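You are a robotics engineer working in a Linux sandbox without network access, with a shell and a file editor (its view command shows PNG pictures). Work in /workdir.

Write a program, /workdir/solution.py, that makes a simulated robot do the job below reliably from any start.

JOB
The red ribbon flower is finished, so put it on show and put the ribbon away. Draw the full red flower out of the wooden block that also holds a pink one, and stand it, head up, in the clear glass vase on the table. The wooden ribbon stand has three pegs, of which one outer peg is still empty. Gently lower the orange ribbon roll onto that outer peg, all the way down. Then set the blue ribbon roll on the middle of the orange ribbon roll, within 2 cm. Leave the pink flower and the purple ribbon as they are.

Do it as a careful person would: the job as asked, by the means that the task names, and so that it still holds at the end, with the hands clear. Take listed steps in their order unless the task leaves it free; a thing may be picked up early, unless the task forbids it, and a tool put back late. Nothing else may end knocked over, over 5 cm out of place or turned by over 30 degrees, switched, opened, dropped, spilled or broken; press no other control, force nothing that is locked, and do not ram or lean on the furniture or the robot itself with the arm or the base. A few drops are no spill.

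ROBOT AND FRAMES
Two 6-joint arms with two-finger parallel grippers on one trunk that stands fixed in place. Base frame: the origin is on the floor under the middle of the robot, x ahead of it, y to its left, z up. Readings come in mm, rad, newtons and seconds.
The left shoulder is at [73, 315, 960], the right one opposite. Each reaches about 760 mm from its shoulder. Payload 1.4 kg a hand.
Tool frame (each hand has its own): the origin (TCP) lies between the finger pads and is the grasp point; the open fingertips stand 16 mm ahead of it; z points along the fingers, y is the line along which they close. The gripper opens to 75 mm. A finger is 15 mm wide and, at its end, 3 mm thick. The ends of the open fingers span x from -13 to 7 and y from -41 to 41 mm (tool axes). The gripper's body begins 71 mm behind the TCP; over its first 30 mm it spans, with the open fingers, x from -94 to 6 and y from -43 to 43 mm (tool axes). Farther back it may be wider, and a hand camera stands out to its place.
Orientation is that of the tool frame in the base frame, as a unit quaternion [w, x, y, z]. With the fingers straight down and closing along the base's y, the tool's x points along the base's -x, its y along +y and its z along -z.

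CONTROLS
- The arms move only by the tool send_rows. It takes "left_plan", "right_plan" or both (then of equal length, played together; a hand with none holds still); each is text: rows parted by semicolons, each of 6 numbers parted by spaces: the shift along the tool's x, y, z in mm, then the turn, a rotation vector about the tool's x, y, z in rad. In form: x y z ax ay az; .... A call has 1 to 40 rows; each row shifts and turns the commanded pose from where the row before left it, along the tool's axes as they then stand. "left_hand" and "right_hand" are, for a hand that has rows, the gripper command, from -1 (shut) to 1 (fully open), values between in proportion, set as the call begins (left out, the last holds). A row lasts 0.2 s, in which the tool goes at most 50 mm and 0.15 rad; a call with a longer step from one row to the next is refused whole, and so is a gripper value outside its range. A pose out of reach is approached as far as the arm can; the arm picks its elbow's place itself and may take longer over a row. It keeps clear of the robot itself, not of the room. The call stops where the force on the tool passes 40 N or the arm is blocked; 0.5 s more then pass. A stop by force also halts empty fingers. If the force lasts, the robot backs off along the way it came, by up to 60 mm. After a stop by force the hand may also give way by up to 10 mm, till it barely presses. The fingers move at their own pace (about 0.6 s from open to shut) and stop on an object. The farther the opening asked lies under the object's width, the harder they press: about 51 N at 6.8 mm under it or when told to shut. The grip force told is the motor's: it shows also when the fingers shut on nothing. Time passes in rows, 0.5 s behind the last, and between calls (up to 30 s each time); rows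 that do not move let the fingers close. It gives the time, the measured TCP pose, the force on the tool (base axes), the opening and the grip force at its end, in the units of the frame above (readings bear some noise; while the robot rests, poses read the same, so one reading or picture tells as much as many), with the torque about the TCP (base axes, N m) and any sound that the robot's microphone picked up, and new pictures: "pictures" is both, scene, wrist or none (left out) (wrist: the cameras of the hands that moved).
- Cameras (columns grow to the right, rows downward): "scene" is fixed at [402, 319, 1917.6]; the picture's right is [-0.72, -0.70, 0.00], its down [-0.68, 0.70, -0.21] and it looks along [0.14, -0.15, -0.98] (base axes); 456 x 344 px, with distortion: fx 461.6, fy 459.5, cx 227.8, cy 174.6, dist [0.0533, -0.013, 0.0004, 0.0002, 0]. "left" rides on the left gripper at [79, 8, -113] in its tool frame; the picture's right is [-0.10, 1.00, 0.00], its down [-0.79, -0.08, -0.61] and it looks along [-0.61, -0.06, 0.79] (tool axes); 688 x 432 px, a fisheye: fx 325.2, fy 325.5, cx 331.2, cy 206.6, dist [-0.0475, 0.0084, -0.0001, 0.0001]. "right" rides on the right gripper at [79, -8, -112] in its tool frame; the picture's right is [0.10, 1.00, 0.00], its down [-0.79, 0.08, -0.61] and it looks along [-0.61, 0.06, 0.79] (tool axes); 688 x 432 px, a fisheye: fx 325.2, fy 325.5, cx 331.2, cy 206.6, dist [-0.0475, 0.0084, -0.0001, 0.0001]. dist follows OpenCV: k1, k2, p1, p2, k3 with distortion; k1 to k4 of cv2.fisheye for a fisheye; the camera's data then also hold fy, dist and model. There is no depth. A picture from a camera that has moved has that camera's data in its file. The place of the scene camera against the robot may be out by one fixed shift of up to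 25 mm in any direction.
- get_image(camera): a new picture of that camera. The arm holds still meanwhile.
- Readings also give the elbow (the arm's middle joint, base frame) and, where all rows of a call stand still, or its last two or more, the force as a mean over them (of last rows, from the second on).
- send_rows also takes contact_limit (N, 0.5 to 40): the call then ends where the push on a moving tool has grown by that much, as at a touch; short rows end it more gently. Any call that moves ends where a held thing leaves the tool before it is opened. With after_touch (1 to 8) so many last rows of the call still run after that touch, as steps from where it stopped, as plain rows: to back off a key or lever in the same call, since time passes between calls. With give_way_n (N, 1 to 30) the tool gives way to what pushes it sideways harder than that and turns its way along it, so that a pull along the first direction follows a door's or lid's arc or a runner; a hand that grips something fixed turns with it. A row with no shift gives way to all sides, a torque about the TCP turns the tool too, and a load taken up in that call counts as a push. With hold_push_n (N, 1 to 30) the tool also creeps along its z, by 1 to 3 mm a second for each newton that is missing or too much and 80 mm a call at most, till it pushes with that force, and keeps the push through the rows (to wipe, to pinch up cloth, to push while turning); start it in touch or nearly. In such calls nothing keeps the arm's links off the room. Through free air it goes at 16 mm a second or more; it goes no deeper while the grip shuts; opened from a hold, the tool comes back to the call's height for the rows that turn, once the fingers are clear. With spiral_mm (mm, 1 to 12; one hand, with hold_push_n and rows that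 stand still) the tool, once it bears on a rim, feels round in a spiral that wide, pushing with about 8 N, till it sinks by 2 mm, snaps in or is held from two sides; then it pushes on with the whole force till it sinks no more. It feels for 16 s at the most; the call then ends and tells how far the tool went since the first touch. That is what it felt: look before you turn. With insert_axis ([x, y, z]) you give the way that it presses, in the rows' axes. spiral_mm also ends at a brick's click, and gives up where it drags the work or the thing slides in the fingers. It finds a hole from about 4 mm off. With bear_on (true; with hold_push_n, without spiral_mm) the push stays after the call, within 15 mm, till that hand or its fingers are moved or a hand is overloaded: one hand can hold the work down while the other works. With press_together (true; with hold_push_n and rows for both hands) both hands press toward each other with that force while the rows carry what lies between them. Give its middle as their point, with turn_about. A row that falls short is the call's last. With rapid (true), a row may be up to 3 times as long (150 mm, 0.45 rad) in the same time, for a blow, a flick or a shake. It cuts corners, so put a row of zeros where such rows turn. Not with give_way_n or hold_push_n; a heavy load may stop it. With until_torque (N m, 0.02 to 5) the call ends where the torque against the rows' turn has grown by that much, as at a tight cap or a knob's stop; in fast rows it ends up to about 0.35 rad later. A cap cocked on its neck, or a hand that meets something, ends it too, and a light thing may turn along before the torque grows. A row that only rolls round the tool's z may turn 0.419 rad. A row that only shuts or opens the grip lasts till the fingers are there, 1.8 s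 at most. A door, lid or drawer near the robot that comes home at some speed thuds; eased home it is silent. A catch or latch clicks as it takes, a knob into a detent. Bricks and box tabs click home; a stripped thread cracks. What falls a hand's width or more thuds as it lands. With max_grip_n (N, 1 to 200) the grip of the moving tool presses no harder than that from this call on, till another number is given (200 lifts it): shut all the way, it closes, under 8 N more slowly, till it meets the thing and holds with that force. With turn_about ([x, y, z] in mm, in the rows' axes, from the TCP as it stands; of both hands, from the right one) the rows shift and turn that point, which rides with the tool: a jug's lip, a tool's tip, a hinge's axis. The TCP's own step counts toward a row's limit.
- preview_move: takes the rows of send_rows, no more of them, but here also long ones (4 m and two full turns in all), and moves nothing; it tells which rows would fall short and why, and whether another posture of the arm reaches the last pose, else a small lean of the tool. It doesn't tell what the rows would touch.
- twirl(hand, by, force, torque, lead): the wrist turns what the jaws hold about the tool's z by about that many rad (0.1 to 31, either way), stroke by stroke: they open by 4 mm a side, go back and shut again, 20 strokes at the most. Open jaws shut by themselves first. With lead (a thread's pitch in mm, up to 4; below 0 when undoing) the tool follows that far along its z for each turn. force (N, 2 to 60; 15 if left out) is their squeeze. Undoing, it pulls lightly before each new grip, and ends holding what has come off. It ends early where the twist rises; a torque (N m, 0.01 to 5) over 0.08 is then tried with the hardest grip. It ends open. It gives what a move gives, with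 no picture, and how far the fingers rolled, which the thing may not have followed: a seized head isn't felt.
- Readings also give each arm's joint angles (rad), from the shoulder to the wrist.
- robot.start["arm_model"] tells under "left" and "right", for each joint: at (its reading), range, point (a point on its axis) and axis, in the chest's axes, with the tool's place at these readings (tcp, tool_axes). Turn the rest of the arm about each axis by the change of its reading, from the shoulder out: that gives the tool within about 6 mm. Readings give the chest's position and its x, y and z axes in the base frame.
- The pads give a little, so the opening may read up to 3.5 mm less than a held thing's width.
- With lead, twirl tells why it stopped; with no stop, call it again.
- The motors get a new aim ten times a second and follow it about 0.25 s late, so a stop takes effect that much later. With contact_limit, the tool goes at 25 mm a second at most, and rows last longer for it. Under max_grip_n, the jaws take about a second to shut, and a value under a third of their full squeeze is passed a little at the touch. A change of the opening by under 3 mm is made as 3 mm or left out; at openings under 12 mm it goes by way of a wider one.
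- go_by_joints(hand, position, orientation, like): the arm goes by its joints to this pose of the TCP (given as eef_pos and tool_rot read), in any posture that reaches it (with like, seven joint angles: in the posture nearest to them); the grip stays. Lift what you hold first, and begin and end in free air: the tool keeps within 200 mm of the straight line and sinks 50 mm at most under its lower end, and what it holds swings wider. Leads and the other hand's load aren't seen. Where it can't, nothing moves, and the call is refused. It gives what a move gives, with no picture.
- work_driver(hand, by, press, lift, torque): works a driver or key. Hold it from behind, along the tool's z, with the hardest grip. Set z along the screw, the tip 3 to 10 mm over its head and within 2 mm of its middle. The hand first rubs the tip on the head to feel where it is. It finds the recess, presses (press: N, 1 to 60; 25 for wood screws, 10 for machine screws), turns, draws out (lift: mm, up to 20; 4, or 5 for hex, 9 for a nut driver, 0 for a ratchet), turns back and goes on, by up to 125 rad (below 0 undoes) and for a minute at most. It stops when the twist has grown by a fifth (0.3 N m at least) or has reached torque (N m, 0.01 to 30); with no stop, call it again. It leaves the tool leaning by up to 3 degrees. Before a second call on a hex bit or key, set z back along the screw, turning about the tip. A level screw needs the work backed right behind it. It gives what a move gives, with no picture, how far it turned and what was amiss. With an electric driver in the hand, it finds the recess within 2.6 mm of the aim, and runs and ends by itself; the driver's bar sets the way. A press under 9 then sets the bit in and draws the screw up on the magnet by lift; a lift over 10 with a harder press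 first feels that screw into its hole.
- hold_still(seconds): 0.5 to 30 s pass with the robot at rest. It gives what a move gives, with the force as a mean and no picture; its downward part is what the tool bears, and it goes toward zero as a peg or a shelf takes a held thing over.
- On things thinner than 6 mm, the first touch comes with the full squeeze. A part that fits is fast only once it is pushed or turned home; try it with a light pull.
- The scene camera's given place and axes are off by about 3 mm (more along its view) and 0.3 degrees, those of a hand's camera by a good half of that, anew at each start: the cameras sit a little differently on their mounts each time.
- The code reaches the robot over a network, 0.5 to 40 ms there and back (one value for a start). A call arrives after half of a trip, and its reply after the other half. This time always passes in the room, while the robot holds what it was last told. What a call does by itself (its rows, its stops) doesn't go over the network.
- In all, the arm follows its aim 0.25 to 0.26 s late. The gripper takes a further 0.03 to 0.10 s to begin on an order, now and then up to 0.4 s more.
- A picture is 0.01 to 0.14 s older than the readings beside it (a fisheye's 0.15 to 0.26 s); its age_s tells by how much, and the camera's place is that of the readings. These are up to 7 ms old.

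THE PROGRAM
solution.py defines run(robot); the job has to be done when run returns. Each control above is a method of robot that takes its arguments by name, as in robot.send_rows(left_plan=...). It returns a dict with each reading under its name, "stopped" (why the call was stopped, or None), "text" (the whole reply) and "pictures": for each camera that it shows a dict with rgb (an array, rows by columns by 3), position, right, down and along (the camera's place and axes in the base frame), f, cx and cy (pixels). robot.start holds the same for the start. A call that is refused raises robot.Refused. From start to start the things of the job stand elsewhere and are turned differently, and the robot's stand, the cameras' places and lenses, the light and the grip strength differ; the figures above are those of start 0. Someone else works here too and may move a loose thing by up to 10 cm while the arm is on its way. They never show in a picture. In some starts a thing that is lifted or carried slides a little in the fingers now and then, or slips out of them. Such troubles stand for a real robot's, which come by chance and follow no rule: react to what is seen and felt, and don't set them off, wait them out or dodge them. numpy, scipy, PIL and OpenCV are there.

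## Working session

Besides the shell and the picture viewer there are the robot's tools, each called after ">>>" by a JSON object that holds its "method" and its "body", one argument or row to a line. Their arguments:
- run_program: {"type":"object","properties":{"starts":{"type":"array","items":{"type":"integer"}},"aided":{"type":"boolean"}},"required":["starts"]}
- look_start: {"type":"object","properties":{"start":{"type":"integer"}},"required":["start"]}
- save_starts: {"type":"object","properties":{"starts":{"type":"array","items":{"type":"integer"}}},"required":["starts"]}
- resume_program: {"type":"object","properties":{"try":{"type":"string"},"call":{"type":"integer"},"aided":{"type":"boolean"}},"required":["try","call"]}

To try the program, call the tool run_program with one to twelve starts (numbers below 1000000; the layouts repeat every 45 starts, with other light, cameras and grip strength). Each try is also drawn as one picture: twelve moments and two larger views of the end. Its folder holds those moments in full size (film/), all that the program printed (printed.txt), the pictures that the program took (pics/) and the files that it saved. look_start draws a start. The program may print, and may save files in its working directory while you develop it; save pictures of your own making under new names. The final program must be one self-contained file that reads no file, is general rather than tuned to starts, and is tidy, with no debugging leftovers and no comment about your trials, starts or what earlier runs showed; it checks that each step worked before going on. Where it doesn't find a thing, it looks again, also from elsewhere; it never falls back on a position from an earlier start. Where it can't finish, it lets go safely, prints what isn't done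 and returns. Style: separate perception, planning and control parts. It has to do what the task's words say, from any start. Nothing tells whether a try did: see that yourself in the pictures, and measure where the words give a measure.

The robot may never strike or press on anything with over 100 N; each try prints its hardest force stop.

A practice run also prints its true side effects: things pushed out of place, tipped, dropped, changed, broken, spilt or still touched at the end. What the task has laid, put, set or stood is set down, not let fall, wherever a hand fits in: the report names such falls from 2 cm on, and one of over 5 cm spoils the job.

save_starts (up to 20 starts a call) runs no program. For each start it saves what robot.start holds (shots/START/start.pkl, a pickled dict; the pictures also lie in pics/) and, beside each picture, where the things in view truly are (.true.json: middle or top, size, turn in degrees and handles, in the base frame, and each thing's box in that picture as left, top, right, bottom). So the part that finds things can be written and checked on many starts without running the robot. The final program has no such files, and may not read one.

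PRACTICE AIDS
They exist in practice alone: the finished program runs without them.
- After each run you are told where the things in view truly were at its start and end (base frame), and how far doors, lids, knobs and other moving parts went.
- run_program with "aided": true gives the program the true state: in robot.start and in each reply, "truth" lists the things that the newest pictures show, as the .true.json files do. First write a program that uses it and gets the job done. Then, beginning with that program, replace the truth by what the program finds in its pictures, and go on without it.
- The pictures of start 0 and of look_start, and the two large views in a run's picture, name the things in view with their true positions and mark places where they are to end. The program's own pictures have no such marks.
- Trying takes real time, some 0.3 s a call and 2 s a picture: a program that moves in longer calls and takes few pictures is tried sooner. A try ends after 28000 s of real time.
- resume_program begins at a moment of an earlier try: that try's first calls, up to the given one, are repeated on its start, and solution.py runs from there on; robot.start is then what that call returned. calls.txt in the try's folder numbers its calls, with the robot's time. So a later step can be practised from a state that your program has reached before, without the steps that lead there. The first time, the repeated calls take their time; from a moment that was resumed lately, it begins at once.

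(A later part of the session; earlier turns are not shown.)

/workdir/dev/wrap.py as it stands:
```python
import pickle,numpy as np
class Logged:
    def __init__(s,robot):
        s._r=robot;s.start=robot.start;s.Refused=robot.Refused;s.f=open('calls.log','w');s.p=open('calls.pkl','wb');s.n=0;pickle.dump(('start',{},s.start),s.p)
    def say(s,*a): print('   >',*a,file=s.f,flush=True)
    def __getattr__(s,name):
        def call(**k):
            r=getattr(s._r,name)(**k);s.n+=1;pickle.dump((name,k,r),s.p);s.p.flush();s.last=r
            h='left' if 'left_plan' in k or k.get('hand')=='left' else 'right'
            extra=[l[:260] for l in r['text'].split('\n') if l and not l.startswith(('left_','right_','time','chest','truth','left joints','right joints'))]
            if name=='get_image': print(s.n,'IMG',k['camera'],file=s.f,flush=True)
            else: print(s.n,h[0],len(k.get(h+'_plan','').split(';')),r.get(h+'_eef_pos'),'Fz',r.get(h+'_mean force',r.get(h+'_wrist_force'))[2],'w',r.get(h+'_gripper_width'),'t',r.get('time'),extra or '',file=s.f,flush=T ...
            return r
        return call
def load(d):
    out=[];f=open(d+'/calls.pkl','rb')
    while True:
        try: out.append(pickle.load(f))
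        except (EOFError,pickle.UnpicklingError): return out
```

```bash
cd /workdir; cat src/22_tasks.py src/30_control.py
```

```text
# ----------------------------------------------------------------------------
# Planning: how to take and to bring each thing
# ----------------------------------------------------------------------------

# The stem is taken so far above its foot and so far ahead of the TCP, where the fingers stay clear of the petals.
STEM_GRIP, STEM_AHEAD, STEM_OPENING = 123.0, 4.0, 50.0
STEM_APPROACH = 75.0
STEM_DRAW = 60.0
VASE_LEAN = np.radians(13)
VASE_AHEAD, VASE_HOVER = 7.0, STEM_GRIP + 30
ROLL_GRIP, ROLL_AHEAD = 20.5, 1.0
HOVER = 22.0
CAMERA_IN_TOOL = np.array([79.0, 0.0, -112.5])
LOOK_ABOVE_TOOL = np.radians(18)

Plan = namedtuple("Plan", "merit azimuth tilt swerve", defaults=(0.0,))


def flower_load():
    """Balls that fill the flower in the fingers, in the tool's frame."""
    head = STEM_LENGTH - STEM_GRIP + HEAD_HEIGHT / 2
    stem = [[down, 0, STEM_AHEAD, 12] for down in np.linspace(20, STEM_GRIP - 10, 5)]
    return np.array(stem + [[-head, 0, STEM_AHEAD, HEAD_RADIUS]])


def roll_load(tilt):
    """Balls that fill a roll in the fingers, in the tool's frame."""
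    ring = heading(np.linspace(0, 2 * np.pi, 8, endpoint=False)) * 20 - UP * (ROLL_GRIP - ROLL_HEIGHT / 2)
    return np.column_stack([ring @ tool_axes(0.0, tilt), np.full(len(ring), 14)])


def plan_look(side, target, distance, dips, azimuth, prisms, load=NO_LOAD):
    """A pose near this azimuth from which the camera looks down at the target, clear of the fingers."""
    options = []
    for rank, dip in enumerate(np.radians(dips)):
        tilt = np.pi / 2 - dip - LOOK_ABOVE_TOOL
        camera = tool_axes(0.0, tilt) @ CAMERA_IN_TOOL
        back, up = distance * np.cos(dip) + camera[0], distance * np.sin(dip) - camera[2]
        merit, best = best_azimuth(side, target, tilt, [(back, up)], prisms, load=load,
                                   dislike=lambda azimuths: 8 * (azimuths - azimuth) ** 2)
        options.append((merit - 2 * rank, station(target, best, tilt, back, up)))
    merit, pose = max(options, key=lambda option: option[0])
    if merit < -15:
        raise Trouble("the hand's camera cannot be brought into place")
    return pose


def plan_stem_grip(side, things):
    point, prisms, plans = things["red"] + UP * (FOOT_HEIGHT + STEM_GRIP), obstacles(things, ["red"]), []
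    for tilt, swerve in product(np.radians([93, 90, 87]), np.radians([0, -10, 10])):
        stations = [(STEM_APPROACH * share + STEM_AHEAD, 0, swerve * share) for share in (1, 0.5, 0)]
        merit, azimuth = best_azimuth(side, point, tilt, stations + [(STEM_AHEAD, STEM_DRAW)], prisms, STEM_OPENING)
        plans.append(Plan(merit - 15 * abs(swerve) + 50 * (tilt - np.pi / 2), azimuth, tilt, swerve))
    return max(plans)


def plan_vase_entry(side, tilt, things):
    """The flower will lean away from the hand, which should be away from the pink flower too."""
    def crowding(azimuths):
        heads = things["vase"] + heading(azimuths) * 70
        return 0.5 * np.maximum(2 * HEAD_RADIUS + 20 - np.linalg.norm(heads - things["pink"], axis=1), 0)

    stations = [(-VASE_AHEAD, up) for up in (VASE_HOVER, VASE_HOVER / 2, 0)] + [(30, 10), (70, 20)]
    prisms = obstacles(things, ["red", "vase"])
    point = things["vase"] + UP * VASE_HEIGHT
    return Plan(*best_azimuth(side, point, tilt, stations, prisms, STEM_OPENING, dislike=crowding), tilt)


def plan_flower(things):
    """The arm that has most room both at the block and at the vase."""
    merits = {}
    for side in SHOULDERS:
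        grip = plan_stem_grip(side, things)
        merits[side] = min(grip.merit, plan_vase_entry(side, grip.tilt - VASE_LEAN, things).merit)
    side = max(merits, key=merits.get)
    if merits[side] < -20:
        raise Trouble("neither arm reaches both the flower and the vase")
    return side


def plan_roll_grip(side, tilt, name, things, roll=None):
    """If the roll's pose is known, the tip of its loose end should not lie under a finger."""
    def on_loose_end(azimuths):
        if roll is None:
            return 0
        tip = roll.axes @ heading(np.radians(ROLLS[name].end_arc - 15))
        return 0.5 * ROLLS[name].end_gap * np.cross(heading(azimuths), tip)[:, 2] ** 6

    stations = [(0, 0), (0, 25), (15, 55)]
    point = things[name] + UP * ROLL_GRIP
    return Plan(*best_azimuth(side, point, tilt, stations, obstacles(things, [name]), dislike=on_loose_end), tilt)


def plan_threading(side, tilt, name, things):
    """The other pegs should be in the camera's sight, and not behind the roll."""
    foot, row = peg_foot(things["stand"]), things["stand"].axes[:, 0]
    point = foot + UP * (ROLL_GRIP + (ROLL_HEIGHT if name == "blue" else 0))
    top = TABLE_Z + PEG_TOP + ROLL_GRIP + HOVER - point[2]
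    stations = [(0, top), (0, top / 2), (0, 0), (35, 30)]
    return Plan(*best_azimuth(side, point, tilt, stations, obstacles(things, [name, "peg", "orange"]),
                              dislike=lambda azimuths: 12 * (heading(azimuths) @ row - 0.35) ** 2), tilt)


def plan_roll(name, things):
    """The arm and the tilt for a roll; the less tilt, the better the camera sees its hole."""
    merits = {}
    for side, degrees in product(SHOULDERS, range(32, 60, 2)):
        tilt = np.radians(degrees)
        merit = min(plan_roll_grip(side, tilt, name, things).merit, plan_threading(side, tilt, name, things).merit)
        merits[side, tilt] = merit - 0.3 * (degrees - 32) - 0.8 * max(degrees - 42, 0)
    side, tilt = max(merits, key=merits.get)
    if merits[side, tilt] < -30:
        raise Trouble(f"neither arm reaches both the {name} roll and the peg")
    return side, tilt


# ----------------------------------------------------------------------------
# Control: one arm, its gripper and its camera
# ----------------------------------------------------------------------------

ROWS_PER_CALL = 36
STILL_ROW = "0 0 0 0 0 0"
TRAVEL, CAREFUL, SLOW = 36.0, 14.0, 5.0


class Hand:
    """An arm.  Its soft joints trail the commanded pose, and the true tool is turned a little against the read one."""

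    def __init__(self, robot, side):
        self.robot, self.side, self.reply = robot, side, robot.start
        self.twist = np.eye(3)
        self.command = self._read_pose()
        self.opening, self.load = FULL_OPENING, NO_LOAD

    def _read_pose(self):
        w, x, y, z = self.reply[self.side + "_tool_rot"]
        return Pose(np.array(self.reply[self.side + "_eef_pos"], float), Rotation.from_quat([x, y, z, w]).as_matrix())

    @property
    def pose(self):
        at, axes = self._read_pose()
        return Pose(at, axes @ self.twist)

    @property
    def aim(self):
        return Pose(self.command.at, self.command.axes @ self.twist)

    @property
    def width(self):
        return self.reply[self.side + "_gripper_width"]

    def _row(self, pose):
        """The row that brings the command to this pose, rounded as the robot rounds it."""
        at, axes = self.command
        shift = np.round((pose.at - at) @ axes, 1)
        by = np.round(turn_vector(axes.T @ pose.axes @ self.twist.T), 3)
        self.command = Pose(at + axes @ shift, axes @ turn(by))
        return " ".join(f"{value:.3f}" for value in (*shift, *by))

    def _send(self, poses, still, **options):
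        rows, commands = [], [self.command]
        for pose in poses:
            rows.append(self._row(pose))
            commands.append(self.command)
        self.reply = self.robot.send_rows(**{self.side + "_plan": ";".join(rows + [STILL_ROW] * still)}, **options)
        read, out_of_reach = self._read_pose(), "out of reach" in self.reply["text"]
        if out_of_reach:
            self.command = read
        elif self.reply["stopped"]:
            on_the_way = [Pose(*pose) for ends in zip(commands, commands[1:]) for pose in zip(*straight(*ends, 0.5))]
            self.command = min(commands + on_the_way, key=lambda command: np.linalg.norm(command.at - read.at))
        return not (self.reply["stopped"] or out_of_reach)

    def follow(self, path, **options):
        """Command these poses, a row each; False if the arm stopped short."""
        poses = [Pose(*pose) for pose in zip(*path)]
        return all(self._send(poses[first:first + ROWS_PER_CALL], first + ROWS_PER_CALL >= len(poses), **options)
                   for first in range(0, len(poses), ROWS_PER_CALL))

    def nudge(self, shift, by=np.zeros(3), step=CAREFUL, **options):
        """Shift and turn the command, in the base's axes."""
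        return self.follow(straight(self.aim, Pose(self.aim.at + shift, turn(by) @ self.aim.axes), step), **options)

    def settle(self, goal, tolerance, **options):
        """Lead the command on till the tool itself is at the goal; its height may be out by twice as much."""
        for gain in (1, 0.9, 0.7, 0.7, 0.6, 0.6, 0.5, 0.5, 0.5):
            shift, by = goal.at - self.pose.at, turn_vector(goal.axes @ self.pose.axes.T)
            if np.linalg.norm(shift * [1, 1, 0.5]) < tolerance and np.linalg.norm(by) < 0.015 * tolerance:
                return True
            if not self.nudge(gain * shift, gain * by, **options):
                break
        return False

    def grip(self, opening, force=200):
        self.opening = opening
        self._send([], 5, max_grip_n=force, **{self.side + "_hand": 2 * opening / FULL_OPENING - 1})

    def look(self):
        """A new picture, with its camera where it truly is."""
        view = View(self.robot.get_image(camera=self.side)["pictures"][self.side])
        view.origin, view.axes = carried(relative(Pose(view.origin, view.axes), self._read_pose()), self.pose)
        return view

    def level(self, view, seen, trust=1.0):
        """Learn the tool's true turn from a thing that stands upright; the view and the thing's pose follow it."""
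        before = self.pose
        self.twist = self.twist @ turn(trust * np.cross(seen.axes[:, 2], UP) @ before.axes)
        view.origin, view.axes = carried(relative(Pose(view.origin, view.axes), before), self.pose)
        return carried(relative(seen, before), self.pose)
```

```bash
cd /workdir; cat src/40_job.py; cat dev/hooks.py; cat dev/t_rim3.py
```

```text
# ----------------------------------------------------------------------------
# The job: what is known of the table, and the ways across it
# ----------------------------------------------------------------------------

PARKED = {side: Pose(np.array([230.0, 480.0 * sign, 1020.0]), tool_axes(sign * np.pi / 4, 0))
          for side, sign in (("left", 1), ("right", -1))}
CLEAR_OF_TABLE = 990.0
LOOKOUTS = [("right", (480, -300)), ("right", (480, -50)), ("left", (480, 130)), ("left", (500, 380))]


def shifted(place, by):
    return Pose(place.at + by, place.axes) if isinstance(place, Pose) else place + by


class Table:
    """Both arms and the places of the things."""

    def __init__(self, robot):
        self.robot = robot
        self.hands = {side: Hand(robot, side) for side in SHOULDERS}
        self.things, self.moved_by_robot = {}, set()
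        self.scene_shift = None

    def clear_view(self):
        for hand in self.hands.values():
            hand.nudge(UP * max(CLEAR_OF_TABLE - hand.aim.at[2], 0), step=TRAVEL)
            hand.follow(sweep(hand.side, hand.aim, PARKED[hand.side], TRAVEL))

    def travel(self, hand, goal, without=()):
        for _ in range(3):
            path = route(hand.side, hand.aim, goal, obstacles(self.things, without), TRAVEL, hand.opening, hand.load)
            if hand.follow(path):
                return
            if hand.reply["stopped"]:
                raise Trouble(f"the {hand.side} arm was stopped on its way")
        raise Trouble(f"the {hand.side} arm does not get there")

    def park(self, but=None):
        for side, hand in self.hands.items():
            if hand is not but and np.linalg.norm(hand.aim.at - PARKED[side].at) > 30:
                self.travel(hand, PARKED[side])

    def look_at(self, hand, target, distance, dips, azimuth):
        self.travel(hand, plan_look(hand.side, target, distance, dips, azimuth, obstacles(self.things), hand.load))
        return hand.look()

    def scene(self):
        self.park()
        view = View(self.robot.get_image(camera="scene")["pictures"]["scene"])
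        if self.scene_shift is not None:
            view.origin = view.origin + self.scene_shift
        return view

    def look_round(self, *needed):
        """Find these things afresh: with the scene camera, else with the hands' cameras from above."""
        missing = set(needed)
        for lookout in [None, None] + LOOKOUTS:
            if lookout is None:
                view = self.scene()
            else:
                hand, target = self.hands[lookout[0]], at_height(lookout[1], TABLE_Z)
                self.park(but=hand)
                view = self.look_at(hand, target, 380, (65, 55, 45), bearing(hand.side, target))
            for name, place in survey(view).items():
                if name not in self.moved_by_robot and (lookout is None or name in missing):
                    self.things[name] = place
                    missing.discard(name)
            if not missing:
                return
        raise Trouble("cannot find: " + ", ".join(sorted(missing)))

    def measured(self, name, pose):
        """Note a pose that a hand's camera showed; the first one tells how far the scene camera is out."""
        by = at_height(pose.at - self.things[name].at, 0)
        if self.scene_shift is None and np.linalg.norm(by) < 40:
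            self.scene_shift = by
            self.things = {other: shifted(place, by) for other, place in self.things.items()}
        self.things[name] = Pose(at_height(pose.at, TABLE_Z), turn(UP * np.arctan2(*pose.axes[1::-1, 0])))

    def take(self, hand, name, load):
        hand.load = load
        self.moved_by_robot.add(name)
        del self.things[name]


# ----------------------------------------------------------------------------
# The job: the flower
# ----------------------------------------------------------------------------

def locate_stem(table, hand):
    """Two points of the red flower's stem, found over the block's hole."""
    things = table.things
    middle = (things["red"] + things["block"].at) / 2 + UP * BLOCK_HEIGHT
    view = table.look_at(hand, middle, 290, (17, 22, 28, 35), plan_stem_grip(hand.side, things).azimuth)
    block = fit_near(view, things["block"], block_outline, 22)
    if block.support < 0.5:
        raise Trouble("the block is not where it was")
    block = hand.level(view, block)
    to_hole = block.axes[:, 0] * HOLE_PITCH * np.sign(block.axes[:, 0] @ (things["red"] - things["pink"]))
    hole = block.at + to_hole
    stem = find_stem(view, hole + UP * (BLOCK_HEIGHT + 5), hole + UP * STEM_LENGTH, 13)
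    if stem is None:
        raise Trouble("the red flower's stem is not seen")
    table.measured("block", block)
    table.things.update(red=at_height(stem[1], TABLE_Z), pink=at_height(block.at - to_hole, TABLE_Z))
    return stem


def holds_flower(hand):
    ends = (hand.pose.at + hand.pose.axes @ [down, 0, STEM_AHEAD] for down in (15, 70))
    return find_stem(hand.look(), *ends, 8) is not None


def draw_flower(table, hand):
    """Take the stem so that it comes upright in its hole, and draw it out; returns the tool's tilt."""
    low, high = locate_stem(table, hand)
    lean = unit(high - low)
    plan = plan_stem_grip(hand.side, table.things)

    def approach(share):
        in_hole = low - (high - low) * 20 / (high - low)[2]
        point = at_height(in_hole, TABLE_Z + FOOT_HEIGHT + STEM_GRIP)
        return station(point, plan.azimuth, plan.tilt, STEM_AHEAD + STEM_APPROACH * share, 0, plan.swerve * share)

    hand.grip(STEM_OPENING)
    table.travel(hand, approach(1))
    try:
        hand.settle(approach(1), 4)
        for share, tolerance in ((0.45, 2.5), (0.15, 1.5), (0, 1.2)):
            view = hand.look()
            stem = find_stem(view, low, high, 24)
            if stem is None:
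                raise Trouble("the red flower's stem is not where it was")
            hand.level(view, Pose(low, turn(np.cross(lean, unit(stem[1] - stem[0])))))
            low, high = find_stem(view, low, high, 24) or stem
            hand.settle(approach(share), tolerance)
        hand.grip(0)
        hand.nudge(UP * (STEM_DRAW + 10), step=SLOW)
        if not holds_flower(hand):
            raise Trouble("the fingers missed the stem")
    except Trouble:
        hand.grip(STEM_OPENING)
        hand.nudge(approach(1).at - approach(0).at)
        raise
    table.take(hand, "red", flower_load())
    return plan.tilt


def locate_rim(table, hand, tilt):
    """The middle of the vase's rim, seen from above."""
    for attempt in range(3):
        if attempt:
            table.look_round("vase")
        guess = table.things["vase"]
        azimuth = plan_vase_entry(hand.side, tilt, table.things).azimuth
        view = table.look_at(hand, guess + UP * VASE_HEIGHT, 240, (45, 40, 35, 30), azimuth)
        found = find_vase(view, guess, 130)
        rim = fit_near(view, Pose((guess if found is None else found) + UP * VASE_HEIGHT, np.eye(3)), rim_outline, 8)
        if rim.support > 0.5:
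            table.things["vase"] = at_height(hand.level(view, rim, 0.7).at, TABLE_Z)
            return table.things["vase"] + UP * VASE_HEIGHT
    raise Trouble("the vase is not seen")


def stand_flower(table, hand, tilt):
    """Lower the flower, leaning away from the hand, till it stands on the vase's floor."""
    rim, checked = locate_rim(table, hand, tilt), False
    for _ in range(3):
        plan = plan_vase_entry(hand.side, tilt, table.things)

        def entry(up):
            return station(rim, plan.azimuth, tilt, -VASE_AHEAD - 0.12 * up, up)

        table.travel(hand, entry(VASE_HOVER))
        if not holds_flower(hand):
            raise Trouble("the flower has slipped out of the fingers")
        hand.settle(entry(VASE_HOVER), 5)
        for _ in range(3):
            if hand.nudge(entry(24).at - hand.pose.at, step=SLOW, contact_limit=8):
                break
        view = hand.look()
        seen = fit_near(view, Pose(rim, np.eye(3)), rim_outline, 10)
        if seen.support > 0.45 and level_distance(seen.at, rim) < 20:
            rim = hand.level(view, seen, 0.7).at
            break
        if checked and hand.pose.at[2] < rim[2] + 35:
            break
        hand.nudge(entry(VASE_HOVER + 8).at - hand.pose.at)
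        last, rim = rim, locate_rim(table, hand, tilt)
        checked = level_distance(last, rim) < 8
    else:
        raise Trouble("the stem does not go into the vase")
    hand.settle(entry(12), 3, step=SLOW)
    for _ in range(2):
        if hand.settle(entry(2), 2, step=2, contact_limit=4) or hand.pose.at[2] < rim[2] + 7:
            break
    hand.grip(20)
    hand.load = NO_LOAD
    hand.nudge(UP * 14 - hand.pose.axes[:, 2] * 70)
    table.things["red"] = table.things["vase"] + heading(plan.azimuth) * 55


def show_flower(table):
    table.look_round("red", "pink", "block", "vase")
    hand = table.hands[plan_flower(table.things)]
    table.park(but=hand)
    tilt = draw_flower(table, hand)
    stand_flower(table, hand, tilt - VASE_LEAN)
    head = find_head(table.scene(), "red", table.things["vase"], 150)
    if head is None or level_distance(head, table.things["vase"]) > 95:
        raise Trouble("the flower is not seen standing in the vase")
    table.things["red"] = head
    table.moved_by_robot.add("vase")


# ----------------------------------------------------------------------------
# The job: the rolls
# ----------------------------------------------------------------------------

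ROLL_FORCE = 20
ALL_ROUND = np.radians(np.arange(0, 360, 40))
# Where the hole is tried, in mm ahead and to the left of where it is seen, when the roll comes to rest on the peg.
PEG_SEARCH = [(0, 0), (1.3, 0), (-1.3, 0), (0, 1.3), (0, -1.3), (2.6, 0), (-2.6, 0)]


def rolls_under(name):
    return 1 if name == "blue" else 0


def see_stand(table, hand, view, name, spread):
    """The stand's pose in this view, or None."""
    stand = fit_near(view, table.things["stand"], lambda eye: stand_outline(eye, rolls_under(name)), spread)
    if stand.support < 0.35:
        return None
    stand = hand.level(view, stand)
    table.measured("stand", stand)
    return stand


def locate_stand(table, hand, name, tilt):
    for attempt in range(3):
        if attempt:
            table.look_round("stand")
        azimuth = plan_threading(hand.side, tilt, name, table.things).azimuth
        view = table.look_at(hand, peg_foot(table.things["stand"], -0.6) + UP * 25, 270, (38, 32, 26), azimuth)
        if see_stand(table, hand, view, name, 20):
            return
    raise Trouble("the ribbon stand is not seen")


def see_roll(table, hand, view, name, guess=None):
    """The pose of the roll that lies on the table."""
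    roll = guess and fit_roll(view, name, guess, (0,), (6, 0.04))
    if not roll or roll.support < 0.55:
        at = find_roll(view, name, near=table.things[name], span=160)
        roll = at is not None and fit_roll(view, name, Pose(at, np.eye(3)), ALL_ROUND, (8, 0.04))
    if not roll or roll.support < 0.45:
        raise Trouble(f"the {name} roll is not where it was")
    roll = hand.level(view, roll, 0.6)
    table.things[name] = at_height(roll.at, TABLE_Z)
    return roll


def pick_roll(table, hand, name, tilt):
    """Take the roll by its sides and lift it; returns its pose in the tool's frame."""
    azimuth = plan_roll_grip(hand.side, tilt, name, table.things).azimuth
    hand.grip(FULL_OPENING)
    roll = see_roll(table, hand, table.look_at(hand, table.things[name] + UP * 12, 220, (42, 35, 28), azimuth), name)
    for _ in range(4):
        planned_for = roll.at
        azimuth = plan_roll_grip(hand.side, tilt, name, table.things, roll).azimuth
        table.travel(hand, station(roll.at + UP * ROLL_GRIP, azimuth, tilt, 15, 55))
        for back, up, tolerance in ((5, 30, 3), (ROLL_AHEAD, 10, 2), (ROLL_AHEAD, 0, 1.3)):
            roll = see_roll(table, hand, hand.look(), name, roll)
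            if level_distance(roll.at, planned_for) > 20:
                break
            hand.settle(station(roll.at + UP * ROLL_GRIP, azimuth, tilt, back, up), tolerance, step=8)
        else:
            break
    else:
        raise Trouble(f"the {name} roll does not stay in place")
    held = relative(roll, hand.pose)
    hand.grip(0, ROLL_FORCE)
    if holds_roll(hand, name):
        hand.nudge(UP * 55, step=8)
    if not holds_roll(hand, name):
        hand.grip(FULL_OPENING)
        raise Trouble(f"the fingers missed the {name} roll")
    table.take(hand, name, roll_load(tilt))
    return see_held_roll(hand, hand.look(), name, Pose(held.at * [1, 0, 1], held.axes), (0, -0.3, 0.3))


def holds_roll(hand, name):
    return abs(hand.width - 2 * ROLLS[name].radius) < 7


def see_held_roll(hand, view, name, held, turns=(0,)):
    if not holds_roll(hand, name):
        raise Trouble(f"the {name} roll has slipped out of the fingers")
    roll = fit_roll(view, name, carried(held, hand.pose), turns, (3, 0.06))
    if roll.support < 0.4:
        raise Trouble(f"the {name} roll is not seen well in the fingers")
    return relative(roll, hand.pose)


class Threading:
    """Brings a held roll down its peg, steered by pictures that show both."""

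    def __init__(self, table, hand, name, held):
        self.table, self.hand, self.name, self.held = table, hand, name, held
        self.stand = table.things["stand"]
        self.rest = STAND_HEIGHT + rolls_under(name) * ROLLS["orange"].height

    def measure(self, spread=0):
        """Look; False if the stand is not seen."""
        view = self.hand.look()
        stand = see_stand(self.table, self.hand, view, self.name, spread)
        self.held = see_held_roll(self.hand, view, self.name, self.held)
        self.stand = stand or self.stand
        return stand is not None

    @property
    def height(self):
        """Of the roll's underside over the table."""
        return relative(carried(self.held, self.hand.pose), self.stand).at[2]

    def errors(self, offset=(0, 0)):
        """The level shift and the turn that bring the roll's hole in line with the peg."""
        roll, left = carried(self.held, self.hand.pose), self.hand.pose.axes[:, 1]
        on_axis = peg_foot(self.stand) + self.stand.axes[:, 2] * (self.height - STAND_HEIGHT)
        shift = on_axis - roll.at + offset[0] * np.cross(left, UP) + offset[1] * left
        return at_height(shift, 0), np.cross(roll.axes[:, 2], self.stand.axes[:, 2])

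    def come_over_peg(self, tilt):
        for _ in range(3):
            azimuth = plan_threading(self.hand.side, tilt, self.name, self.table.things).azimuth
            axes = tool_axes(azimuth, tilt)
            axes = turn(np.cross(axes @ self.held.axes[:, 2], UP)) @ axes
            top = at_height(peg_foot(self.table.things["stand"]), TABLE_Z + PEG_TOP + HOVER)
            self.table.travel(self.hand, Pose(top - axes @ self.held.at, axes))
            if self.measure(12):
                return
            locate_stand(self.table, self.hand, self.name, tilt)
        raise Trouble("the peg is not seen under the roll")

    def enter(self, offset):
        """Line the hole up and ease it over the peg's top; False if the roll comes to rest there."""
        free_lag = None
        for _ in range(45):
            gap, (shift, by) = self.height - PEG_TOP, self.errors(offset)
            lag = self.hand.pose.at[2] - self.hand.aim.at[2]
            if gap < -5:
                return True
            if gap > 2.5 or free_lag is None:
                free_lag = lag
            elif lag > free_lag + 4:
                return False
            miss, askew = np.linalg.norm(shift), np.linalg.norm(by) > (0.025 if gap > 6 else 0.06)
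            if gap > 6:
                down = min(gap - 4.5, 6) if miss < 0.25 * gap and not askew else 0
            else:
                down = 1.6 if miss < 0.6 or gap < -1.5 else 0
            self.hand.nudge(shift * (0.9 if miss > 1 else 0.7) - UP * down, by * 0.8 * askew, SLOW)
            self.measure()
        return False

    def slide_down(self, offset):
        """Lower the roll along the peg till it rests; False if it sticks on the way."""
        stops = 0
        for _ in range(25):
            left, (shift, by) = self.height - self.rest, self.errors(offset)
            if left < 0.8 or (stops > 1 and left < 4):
                return True
            if stops > 3:
                break
            down = min(left - 4, 13) if left > 7 else min(left + 0.3, 3)
            self.hand.nudge(0.7 * shift - UP * down, by * 0.5 * (np.linalg.norm(by) > 0.035), 3, contact_limit=6)
            self.measure()
            stops = stops + 1 if self.height - self.rest > left - 0.3 * down else 0
        return False

    def lift_off(self):
        self.hand.nudge(UP * (PEG_TOP + HOVER + 12 - self.height), step=8)

    def run(self, tilt):
        self.come_over_peg(tilt)
        try:
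            for offset in PEG_SEARCH:
                if self.enter(offset) and self.slide_down(offset):
                    return carried(self.held, self.hand.pose)
                self.lift_off()
                self.measure(8)
        except Trouble:
            self.lift_off()
            raise
        raise Trouble(f"the {self.name} roll does not go down the peg")


def put_roll_away(table, name):
    table.look_round(name, "stand")
    side, tilt = plan_roll(name, table.things)
    hand = table.hands[side]
    table.park(but=hand)
    locate_stand(table, hand, name, tilt)
    threading = Threading(table, hand, name, pick_roll(table, hand, name, tilt))
    roll = threading.run(tilt)
    hand.grip(FULL_OPENING)
    hand.load = NO_LOAD
    hand.nudge(UP * 25 - hand.pose.axes[:, 2] * 45)
    view = hand.look()
    stand = see_stand(table, hand, view, name, 0) or threading.stand
    seen = fit_roll(view, name, roll, (0,), (6, 0.04))
    if seen.support < 0.35 or np.linalg.norm(relative(seen, stand).at - [-PEG_PITCH, 0, threading.rest]) > 7:
        raise Trouble(f"the {name} roll is not seen resting on the peg")


def run(robot):
    table = Table(robot)
    table.clear_view()
    for step in (show_flower, lambda table: put_roll_away(table, "orange"), lambda table: put_roll_away(table, "blue")):
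        try:
            step(table)
        except Trouble as trouble:
            print(trouble)
            return
    table.park()
import sol,numpy as np,traceback
from wrap import Logged
np.set_printoptions(precision=1,suppress=True,linewidth=200)
def install(say):
    D=np.degrees
    def show(x):
        if isinstance(x,sol.Fit): return 'at %s lean %s yaw %.0f sup %.2f'%(x.at,D(x.axes[:2,2]),D(np.arctan2(*x.axes[1::-1,0])),x.support)
        if isinstance(x,sol.Pose): return '%s yaw %.0f'%(x.at,D(np.arctan2(*x.axes[1::-1,0])))
        if isinstance(x,dict): return ' '.join(k+show(v) for k,v in x.items())
        return str(x)
    def wrap(o,n,pre=False):
        f=getattr(o,n)
        def g(*a,**k):
            if pre: say('==',n,*[x for x in a if isinstance(x,(str,tuple)) and not isinstance(x,sol.Pose)])
            r=f(*a,**k)
            if not pre: say(n,show(r))
            return r
        setattr(o,n,g)
    for n in 'survey fit_near fit_roll find_stem plan_flower plan_roll'.split(): wrap(sol,n)
    for n in 'draw_flower locate_rim stand_flower locate_stand pick_roll'.split(): wrap(sol,n,True)
    for n in 'come_over_peg enter slide_down lift_off'.split(): wrap(sol.Threading,n,True)
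    m=sol.Threading.measure
    def measure(s,*a):
        r=m(s,*a);sh,by=s.errors();say('M h %.1f'%(s.height-sol.PEG_TOP),'shift',sh[:2],'by',D(by)[:2],'lag',s.hand.pose.at-s.hand.aim.at,'held',s.held.at);return r
    sol.Threading.measure=measure
    st=sol.Hand.settle
    def settle(s,g,t,**k):
        r=st(s,g,t,**k)
        if k.get('step')==sol.SLOW: s.look()
        return r
    sol.Hand.settle=settle
    ti=sol.Trouble.__init__
    def init(s,*a): say('TROUBLE',*a);Exception.__init__(s,*a)
    sol.Trouble.__init__=init
def run(robot):
    r=Logged(robot);install(r.say);sol.run(r)
import sys; sys.path.insert(0,'/workdir/dev')
from util import *
from wrap import load
from fr import rp
def glass(view, guess):
    grey = np.log(cv2.GaussianBlur(view.grey, (0, 0), 0.9) + 0.1)
    across, down = (np.abs(cv2.Sobel(grey, -1, *order)) / 8 for order in ((1, 0), (0, 1)))
    upright, level = (cv2.blur(cv2.dilate(ramp(a - 0.5 * b, 0.003, 0.015), np.ones((3, 3))), (3, 3)) for a, b in ((across, down), (down, across)))
    towards = np.arctan2(*(view.origin - guess)[1::-1])
    graze = np.arccos(VASE_RADIUS / level_distance(view.origin, guess))
    parts = [(level, heading(towards + np.linspace(-0.85, 0.85, 16) * graze) * VASE_RADIUS, 4 * UP),
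             (level, -heading(towards + np.linspace(-1.2, 1.2, 16)) * VASE_RADIUS, -4 * UP)]
    parts += [(upright, way * (VASE_RADIUS+0.5) - np.linspace(2, 36, 10)[:, None] * UP, 4 * way) for way in heading(towards + np.array([-graze, graze]))]
    ahead = -heading(towards)
    shifts = np.array(list(product(np.arange(-21, 22, 3), np.arange(-21, 22, 1.5), np.arange(-15, 16, 1.5)))) @ [ahead, np.cross(UP, ahead), UP]
    options = []
    for roll in (-0.06, 0, 0.06):
        shares = []
        for image, points, beside in parts:
            points = guess + shifts[:, None] + points @ turn(ahead * roll).T
            shares.append((view.sample(image, points) - 0.4 * view.sample(image, points + beside)).mean(1))
        score = (np.mean(shares, 0) + np.min(shares, 0)) / 2
        k=score.argmax();options.append((score.max(), guess + shifts[k],roll,np.array(shares)[:,k]))
    return max(options, key=lambda option: option[0]),parts,ahead
CASES=[('020_start3',[25,28],[638,127,884]),('020_start5',[25,32,34],[483,11.5,883]),('020_start10',[30,33],[492,371,890]),('020_start21',[26,33,35],[354,157,879]),('020_start26',[27,29],[577,156,887]),('017_start11',[40,47],[465,185,880]),('017_start1',[28],[527,48,890])]
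ims=[]
for run,ns,g in CASES:
    C=load('/workdir/runs/'+run)
    for n in ns:
        h=C[n][1]['camera'];v=View(C[n][2]['pictures'][h]);read=rp(C[n-1][2],h);g=np.array(g,float)
        # twist as the program had it: the command was level about y
        az=np.arctan2(*read.axes[1::-1,2]);P=Pose(read.at,turn(np.cross(read.axes[:,1],unit(read.axes[:,1]*[1,1,0])))@read.axes)
        v.origin,v.axes=carried(relative(Pose(v.origin,v.axes),read),P)
        t=time.time();(s,at,roll,sh),parts,ahead=glass(v,g);t=time.time()-t
        neg=[glass(v,g+np.cross(UP,ahead)*d)[0][0] for d in (-90,-60,60,90)]
        print(run,n,'%.2f'%s,at.round(),(at-read.at)@np.c_[ahead,np.cross(UP,ahead),UP].round(1),roll,sh.round(2),'neg',np.round(neg,2),'%.1fs'%t)
        im=np.ascontiguousarray(C[n][2]['pictures'][h]['rgb'][...,::-1])
        for _,pts,_ in parts:
            for u in v.project(at+pts@turn(ahead*roll).T): cv2.circle(im,np.int32(u.round()),1,(0,255,0),-1)
        ims.append(im[::-1,::-1][200:,200:520])
mont(ims,5)
```

```bash
cd /workdir; cat dev/build.sh dev/devsol.py dev/wrap.py dev/lg.sh dev/q.py dev/q2.py dev/fake.py dev/util.py; ls runs | tail -12
```

```text
#!/bin/bash
cd /workdir && cat src/[0-9]*.py > dev/sol.py
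import sys; sys.path.insert(0,'/workdir/dev')
import hooks
def run(robot): hooks.run(robot)
import pickle,numpy as np
class Logged:
    def __init__(s,robot):
        s._r=robot;s.start=robot.start;s.Refused=robot.Refused;s.f=open('calls.log','w');s.p=open('calls.pkl','wb');s.n=0;pickle.dump(('start',{},s.start),s.p)
    def say(s,*a): print('   >',*a,file=s.f,flush=True)
    def __getattr__(s,name):
        def call(**k):
            r=getattr(s._r,name)(**k);s.n+=1;pickle.dump((name,k,r),s.p);s.p.flush();s.last=r
            h='left' if 'left_plan' in k or k.get('hand')=='left' else 'right'
            extra=[l[:260] for l in r['text'].split('\n') if l and not l.startswith(('left_','right_','time','chest','truth','left joints','right joints'))]
            if name=='get_image': print(s.n,'IMG',k['camera'],file=s.f,flush=True)
            else: print(s.n,h[0],len(k.get(h+'_plan','').split(';')),r.get(h+'_eef_pos'),'Fz',r.get(h+'_mean force',r.get(h+'_wrist_force'))[2],'w',r.get(h+'_gripper_width'),'t',r.get('time'),extra or '',file=s.f,flush=True)
            return r
        return call
def load(d):
    out=[];f=open(d+'/calls.pkl','rb')
    while True:
        try: out.append(pickle.load(f))
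        except (EOFError,pickle.UnpicklingError): return out
#!/bin/bash
# lg.sh run from_pattern nlines [skip]
sed -n "/$2/,\$p" /workdir/runs/$1/calls.log | grep -v -e IMG | tail -n +${4:-1} | head -$3 | cut -c1-${W:-140}
import sys; sys.path.insert(0,'/workdir/dev')
from wrap import load
import numpy as np
C=load('/workdir/runs/'+sys.argv[1])
for n in eval(sys.argv[2]):
    name,k,r=C[n]
    if name=='get_image': continue
    h='left' if 'left_plan' in k else 'right'
    print(n,{a:(b[:200] if isinstance(b,str) else b) for a,b in k.items()})
    print('  ',r[h+'_eef_pos'],r[h+'_tool_rot'],r[h+'_joint angles'],'F',r[h+'_wrist_force'],r[h+'_wrist_torque'],r['stopped'])
    if len(sys.argv)>3: print(r['text'][:1500])
import sys; sys.path.insert(0,'/workdir/dev')
from util import *
from wrap import load
ims=[]
for run,ns in eval(sys.argv[1]):
    C=load('/workdir/runs/'+run)
    for n in ns:
        name,k,r=C[n];im=r['pictures'][k['camera']]['rgb'][::-1,::-1,::-1]
        im=np.ascontiguousarray(im[20:280,190:520]) if k['camera']!='scene' and len(sys.argv)<4 else np.ascontiguousarray(cv2.resize(im,(660,414)))
        if len(sys.argv)<4: im=cv2.resize(im,None,fx=1.3,fy=1.3,interpolation=cv2.INTER_CUBIC)
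        cv2.putText(im,f'{run} {n}',(3,12),0,0.45,(0,255,255),1);ims.append(im)
mont(ims,int(sys.argv[2]))
"""kinematic stand-in with perfect perception"""
import sys,time; sys.path.insert(0,'/workdir/dev')
import sol
from sol import *
from truth import layout
import pickle
np.set_printoptions(precision=1,suppress=True,linewidth=200)
START=pickle.load(open('/workdir/shots/0/start.pkl','rb'))
class V: origin=np.zeros(3);axes=np.eye(3)
class Fake:
    Refused=ValueError
    def __init__(s,seed,jiggle=False):
        T=layout(seed%45);T['stand']=Pose(T['stand'],turn(UP*np.pi/2));T['block']=Pose(T['block'],np.eye(3));s.T=T
        rng=np.random.default_rng(seed)
        if jiggle:
            for _ in range(50):
                n=rng.choice(['vase','orange','blue']);p=T[n]+heading(rng.uniform(0,6.28))*rng.uniform(40,100)
                ok=p[0]>T['stand'].at[0]-195+45
                for pr in obstacles(T,[n]):
                    if np.linalg.norm(np.maximum(np.abs((p-pr.pose.at)@pr.pose.axes[:,:2])-pr.half,0))-pr.radius<38+20 and pr.low==0: ok=False
                if ok: T[n]=p;s.moved=n;break
        s.start=dict(START);s.r=dict(START);s.r['stopped']=None;s.rows=0;s.worst=[];s.held={};s.open={'left':75,'right':75};s.label=''
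    def pose(s,h):
        w,x,y,z=s.r[h+'_tool_rot'];return Pose(np.array(s.r[h+'_eef_pos'],float),Rotation.from_quat([x,y,z,w]).as_matrix())
    def send_rows(s,**k):
        h='left' if 'left_plan' in k else 'right';p=s.pose(h);s.r=dict(s.r,text='')
        if h+'_hand' in k:
            o=(k[h+'_hand']+1)/2*75;s.open[h]=o
            if h in s.held and o>5:
                n,rel=s.held.pop(h);q=carried(rel,p)
                if n=='red': s.T[n]=s.T['vase']+unit(at_height(p.axes[:,2],0))*55
                else: s.T.pop(n,None)
            elif o==0:
                n=min(('red','orange','blue'),key=lambda n:level_distance(s.T[n],p.at) if n in s.T else 1e9)
                s.held[h]=n,relative(Pose(s.T.pop(n),np.eye(3)),p);s.open[h]={'red':1,'orange':54,'blue':55}[n]
            s.r[h+'_gripper_width']=s.open[h]
        for row in k[h+'_plan'].split(';'):
            v=np.array(row.split(),float);s.rows+=1
            assert np.linalg.norm(v[:3])<=50 and np.linalg.norm(v[3:])<=0.15,v
            q=Pose(p.at+p.axes@v[:3],p.axes@turn(v[3:]));one=Pose(q.at[None],q.axes[None])
            T={n:x for n,x in s.T.items() if not(n in('red','orange','blue') and level_distance(x,q.at)<60) and not (n=='vase' and level_distance(x,q.at)<80 and 'red' not in s.T or n=='vase' and level_distance(x,q.at)<80 and level_distance(x,s.T['red'])<70)}
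            g,l=room(h,one,obstacles(T,['peg'] if level_distance(peg_foot(s.T['stand']),q.at)<50 else []),s.open[h])
            s.worst.append((g[0],l[0],s.label))
            if l[0]<-9 and s.rows>1: s.r['text']='out of reach';s.oor=s.label;break
            p=q
        x,y,z,w=Rotation.from_matrix(p.axes).as_quat();s.r[h+'_eef_pos']=p.at;s.r[h+'_tool_rot']=[w,x,y,z];return s.r
    def get_image(s,camera): return {'pictures':{camera:None}}
def go(seed,jiggle):
    f=Fake(seed,jiggle);msgs=[]
    sol.View=lambda p:V();sol.survey=lambda v:dict(f.T)
    def fn(v,g,o,sp):
        if o is sol.rim_outline: return Fit(f.T['vase']+UP*VASE_HEIGHT,np.eye(3),1)
        return Fit(*f.T['block' if o is sol.block_outline else 'stand'],1)
    sol.fit_near=fn;sol.find_stem=lambda v,a,b,sp:(a,b);sol.find_vase=lambda *a:f.T['vase'];sol.find_head=lambda v,n,*a:f.T.get(n)
    sol.find_roll=lambda v,n,*a,**k:f.T.get(n);sol.fit_roll=lambda v,n,g,*a:Fit(g.at,g.axes,1)
    sol.print=lambda *a:msgs.append(' '.join(map(str,a)))
    def ti(s,*a): msgs.append('T:'+f.label+':'+a[0]);Exception.__init__(s,*a)
    sol.Trouble.__init__=ti
    go.f=f;t=time.time();sol.run(f)
    g=min(f.worst);l=min(f.worst[30:] or f.worst,key=lambda w:w[1])
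    return '%3d %-6s rows %d cpu %.0f gap %.0f %s leeway %.0f %s %s'%(seed,getattr(f,'moved',''),f.rows,time.time()-t,g[0],g[2],l[1],l[2],msgs or ''),g[0]<3 or l[1]<0 or bool(msgs)
def label(o,n):
    fn=getattr(o,n)
    def g(*a,**k):
        old=go.f.label;go.f.label=old+'/'+n[:9]
        try: return fn(*a,**k)
        finally: go.f.label=old
    setattr(o,n,g)
for n in 'draw_flower stand_flower locate_stand pick_roll'.split(): label(sol,n)
for n in 'travel park'.split(): label(sol.Table,n)
label(sol.Threading,'run')
def job(a): return go(*a)
if __name__=='__main__':
    from multiprocessing import Pool
    seeds=eval(sys.argv[1]);j=len(sys.argv)>2
    for txt,bad in Pool(2).imap(job,[(s,j) for s in seeds]):
        if bad or len(seeds)<6: print(txt,flush=True)
import sol,pickle,sys,time,glob
from sol import *
from base import pose,CAL
np.set_printoptions(precision=2,suppress=True,linewidth=170)
def hview(r,h='right',C=None):
    v=View(r['pictures'][h]);p,R=pose(r,h);D=R@(CAL[h] if C is None else C)@R.T;v.axes=D@v.axes;v.origin=p+D@(v.origin-p);return v
def draw(v,items,crop=None,zoom=1):
    im=np.clip(v.rgb[...,::-1]*255,0,255).astype(np.uint8);im=cv2.resize(im,None,fx=zoom,fy=zoom,interpolation=cv2.INTER_CUBIC)
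    for fit,outline in items:
        for e in outline((v.origin-fit.at)@fit.axes):
            t,n,ok,vis=trace_edge(v,fit,e,2.5);u=v.project(fit.at+e.points@fit.axes.T)
            for a,b,o in zip(u,t,ok):
                if abs(a).max()<2000: cv2.circle(im,tuple(np.int32(((a+.5)*zoom-.5)*16)),int(8*zoom**.7),(0,255,0) if o and np.linalg.norm(a-b)<1 else (0,255,255) if o else (255,0,255),-1,shift=4)
    if crop is not None:
        c=np.int32(v.project(crop[0])*zoom);w=int(crop[1]*zoom/2);im=cv2.copyMakeBorder(im,2*w,2*w,2*w,2*w,0);im=im[c[1]+w:c[1]+3*w,c[0]+w:c[0]+3*w]
        if im.shape[:2]!=(2*w,2*w): im=np.zeros((2*w,2*w,3),np.uint8)
    return np.ascontiguousarray(im[::-1,::-1])
def mont(ims,cols,out='/workdir/view/a.png'):
    ims=list(ims)
    while len(ims)%cols: ims.append(ims[0]*0)
    cv2.imwrite(out,np.vstack([np.hstack(ims[i:i+cols]) for i in range(0,len(ims),cols)]))
def lean(f): return np.degrees(f.axes[:2,2])
017_start1
017_start11
018_start1
018_start11
019_start1
019_start11
020_start0
020_start10
020_start21
020_start26
020_start3
020_start5
```

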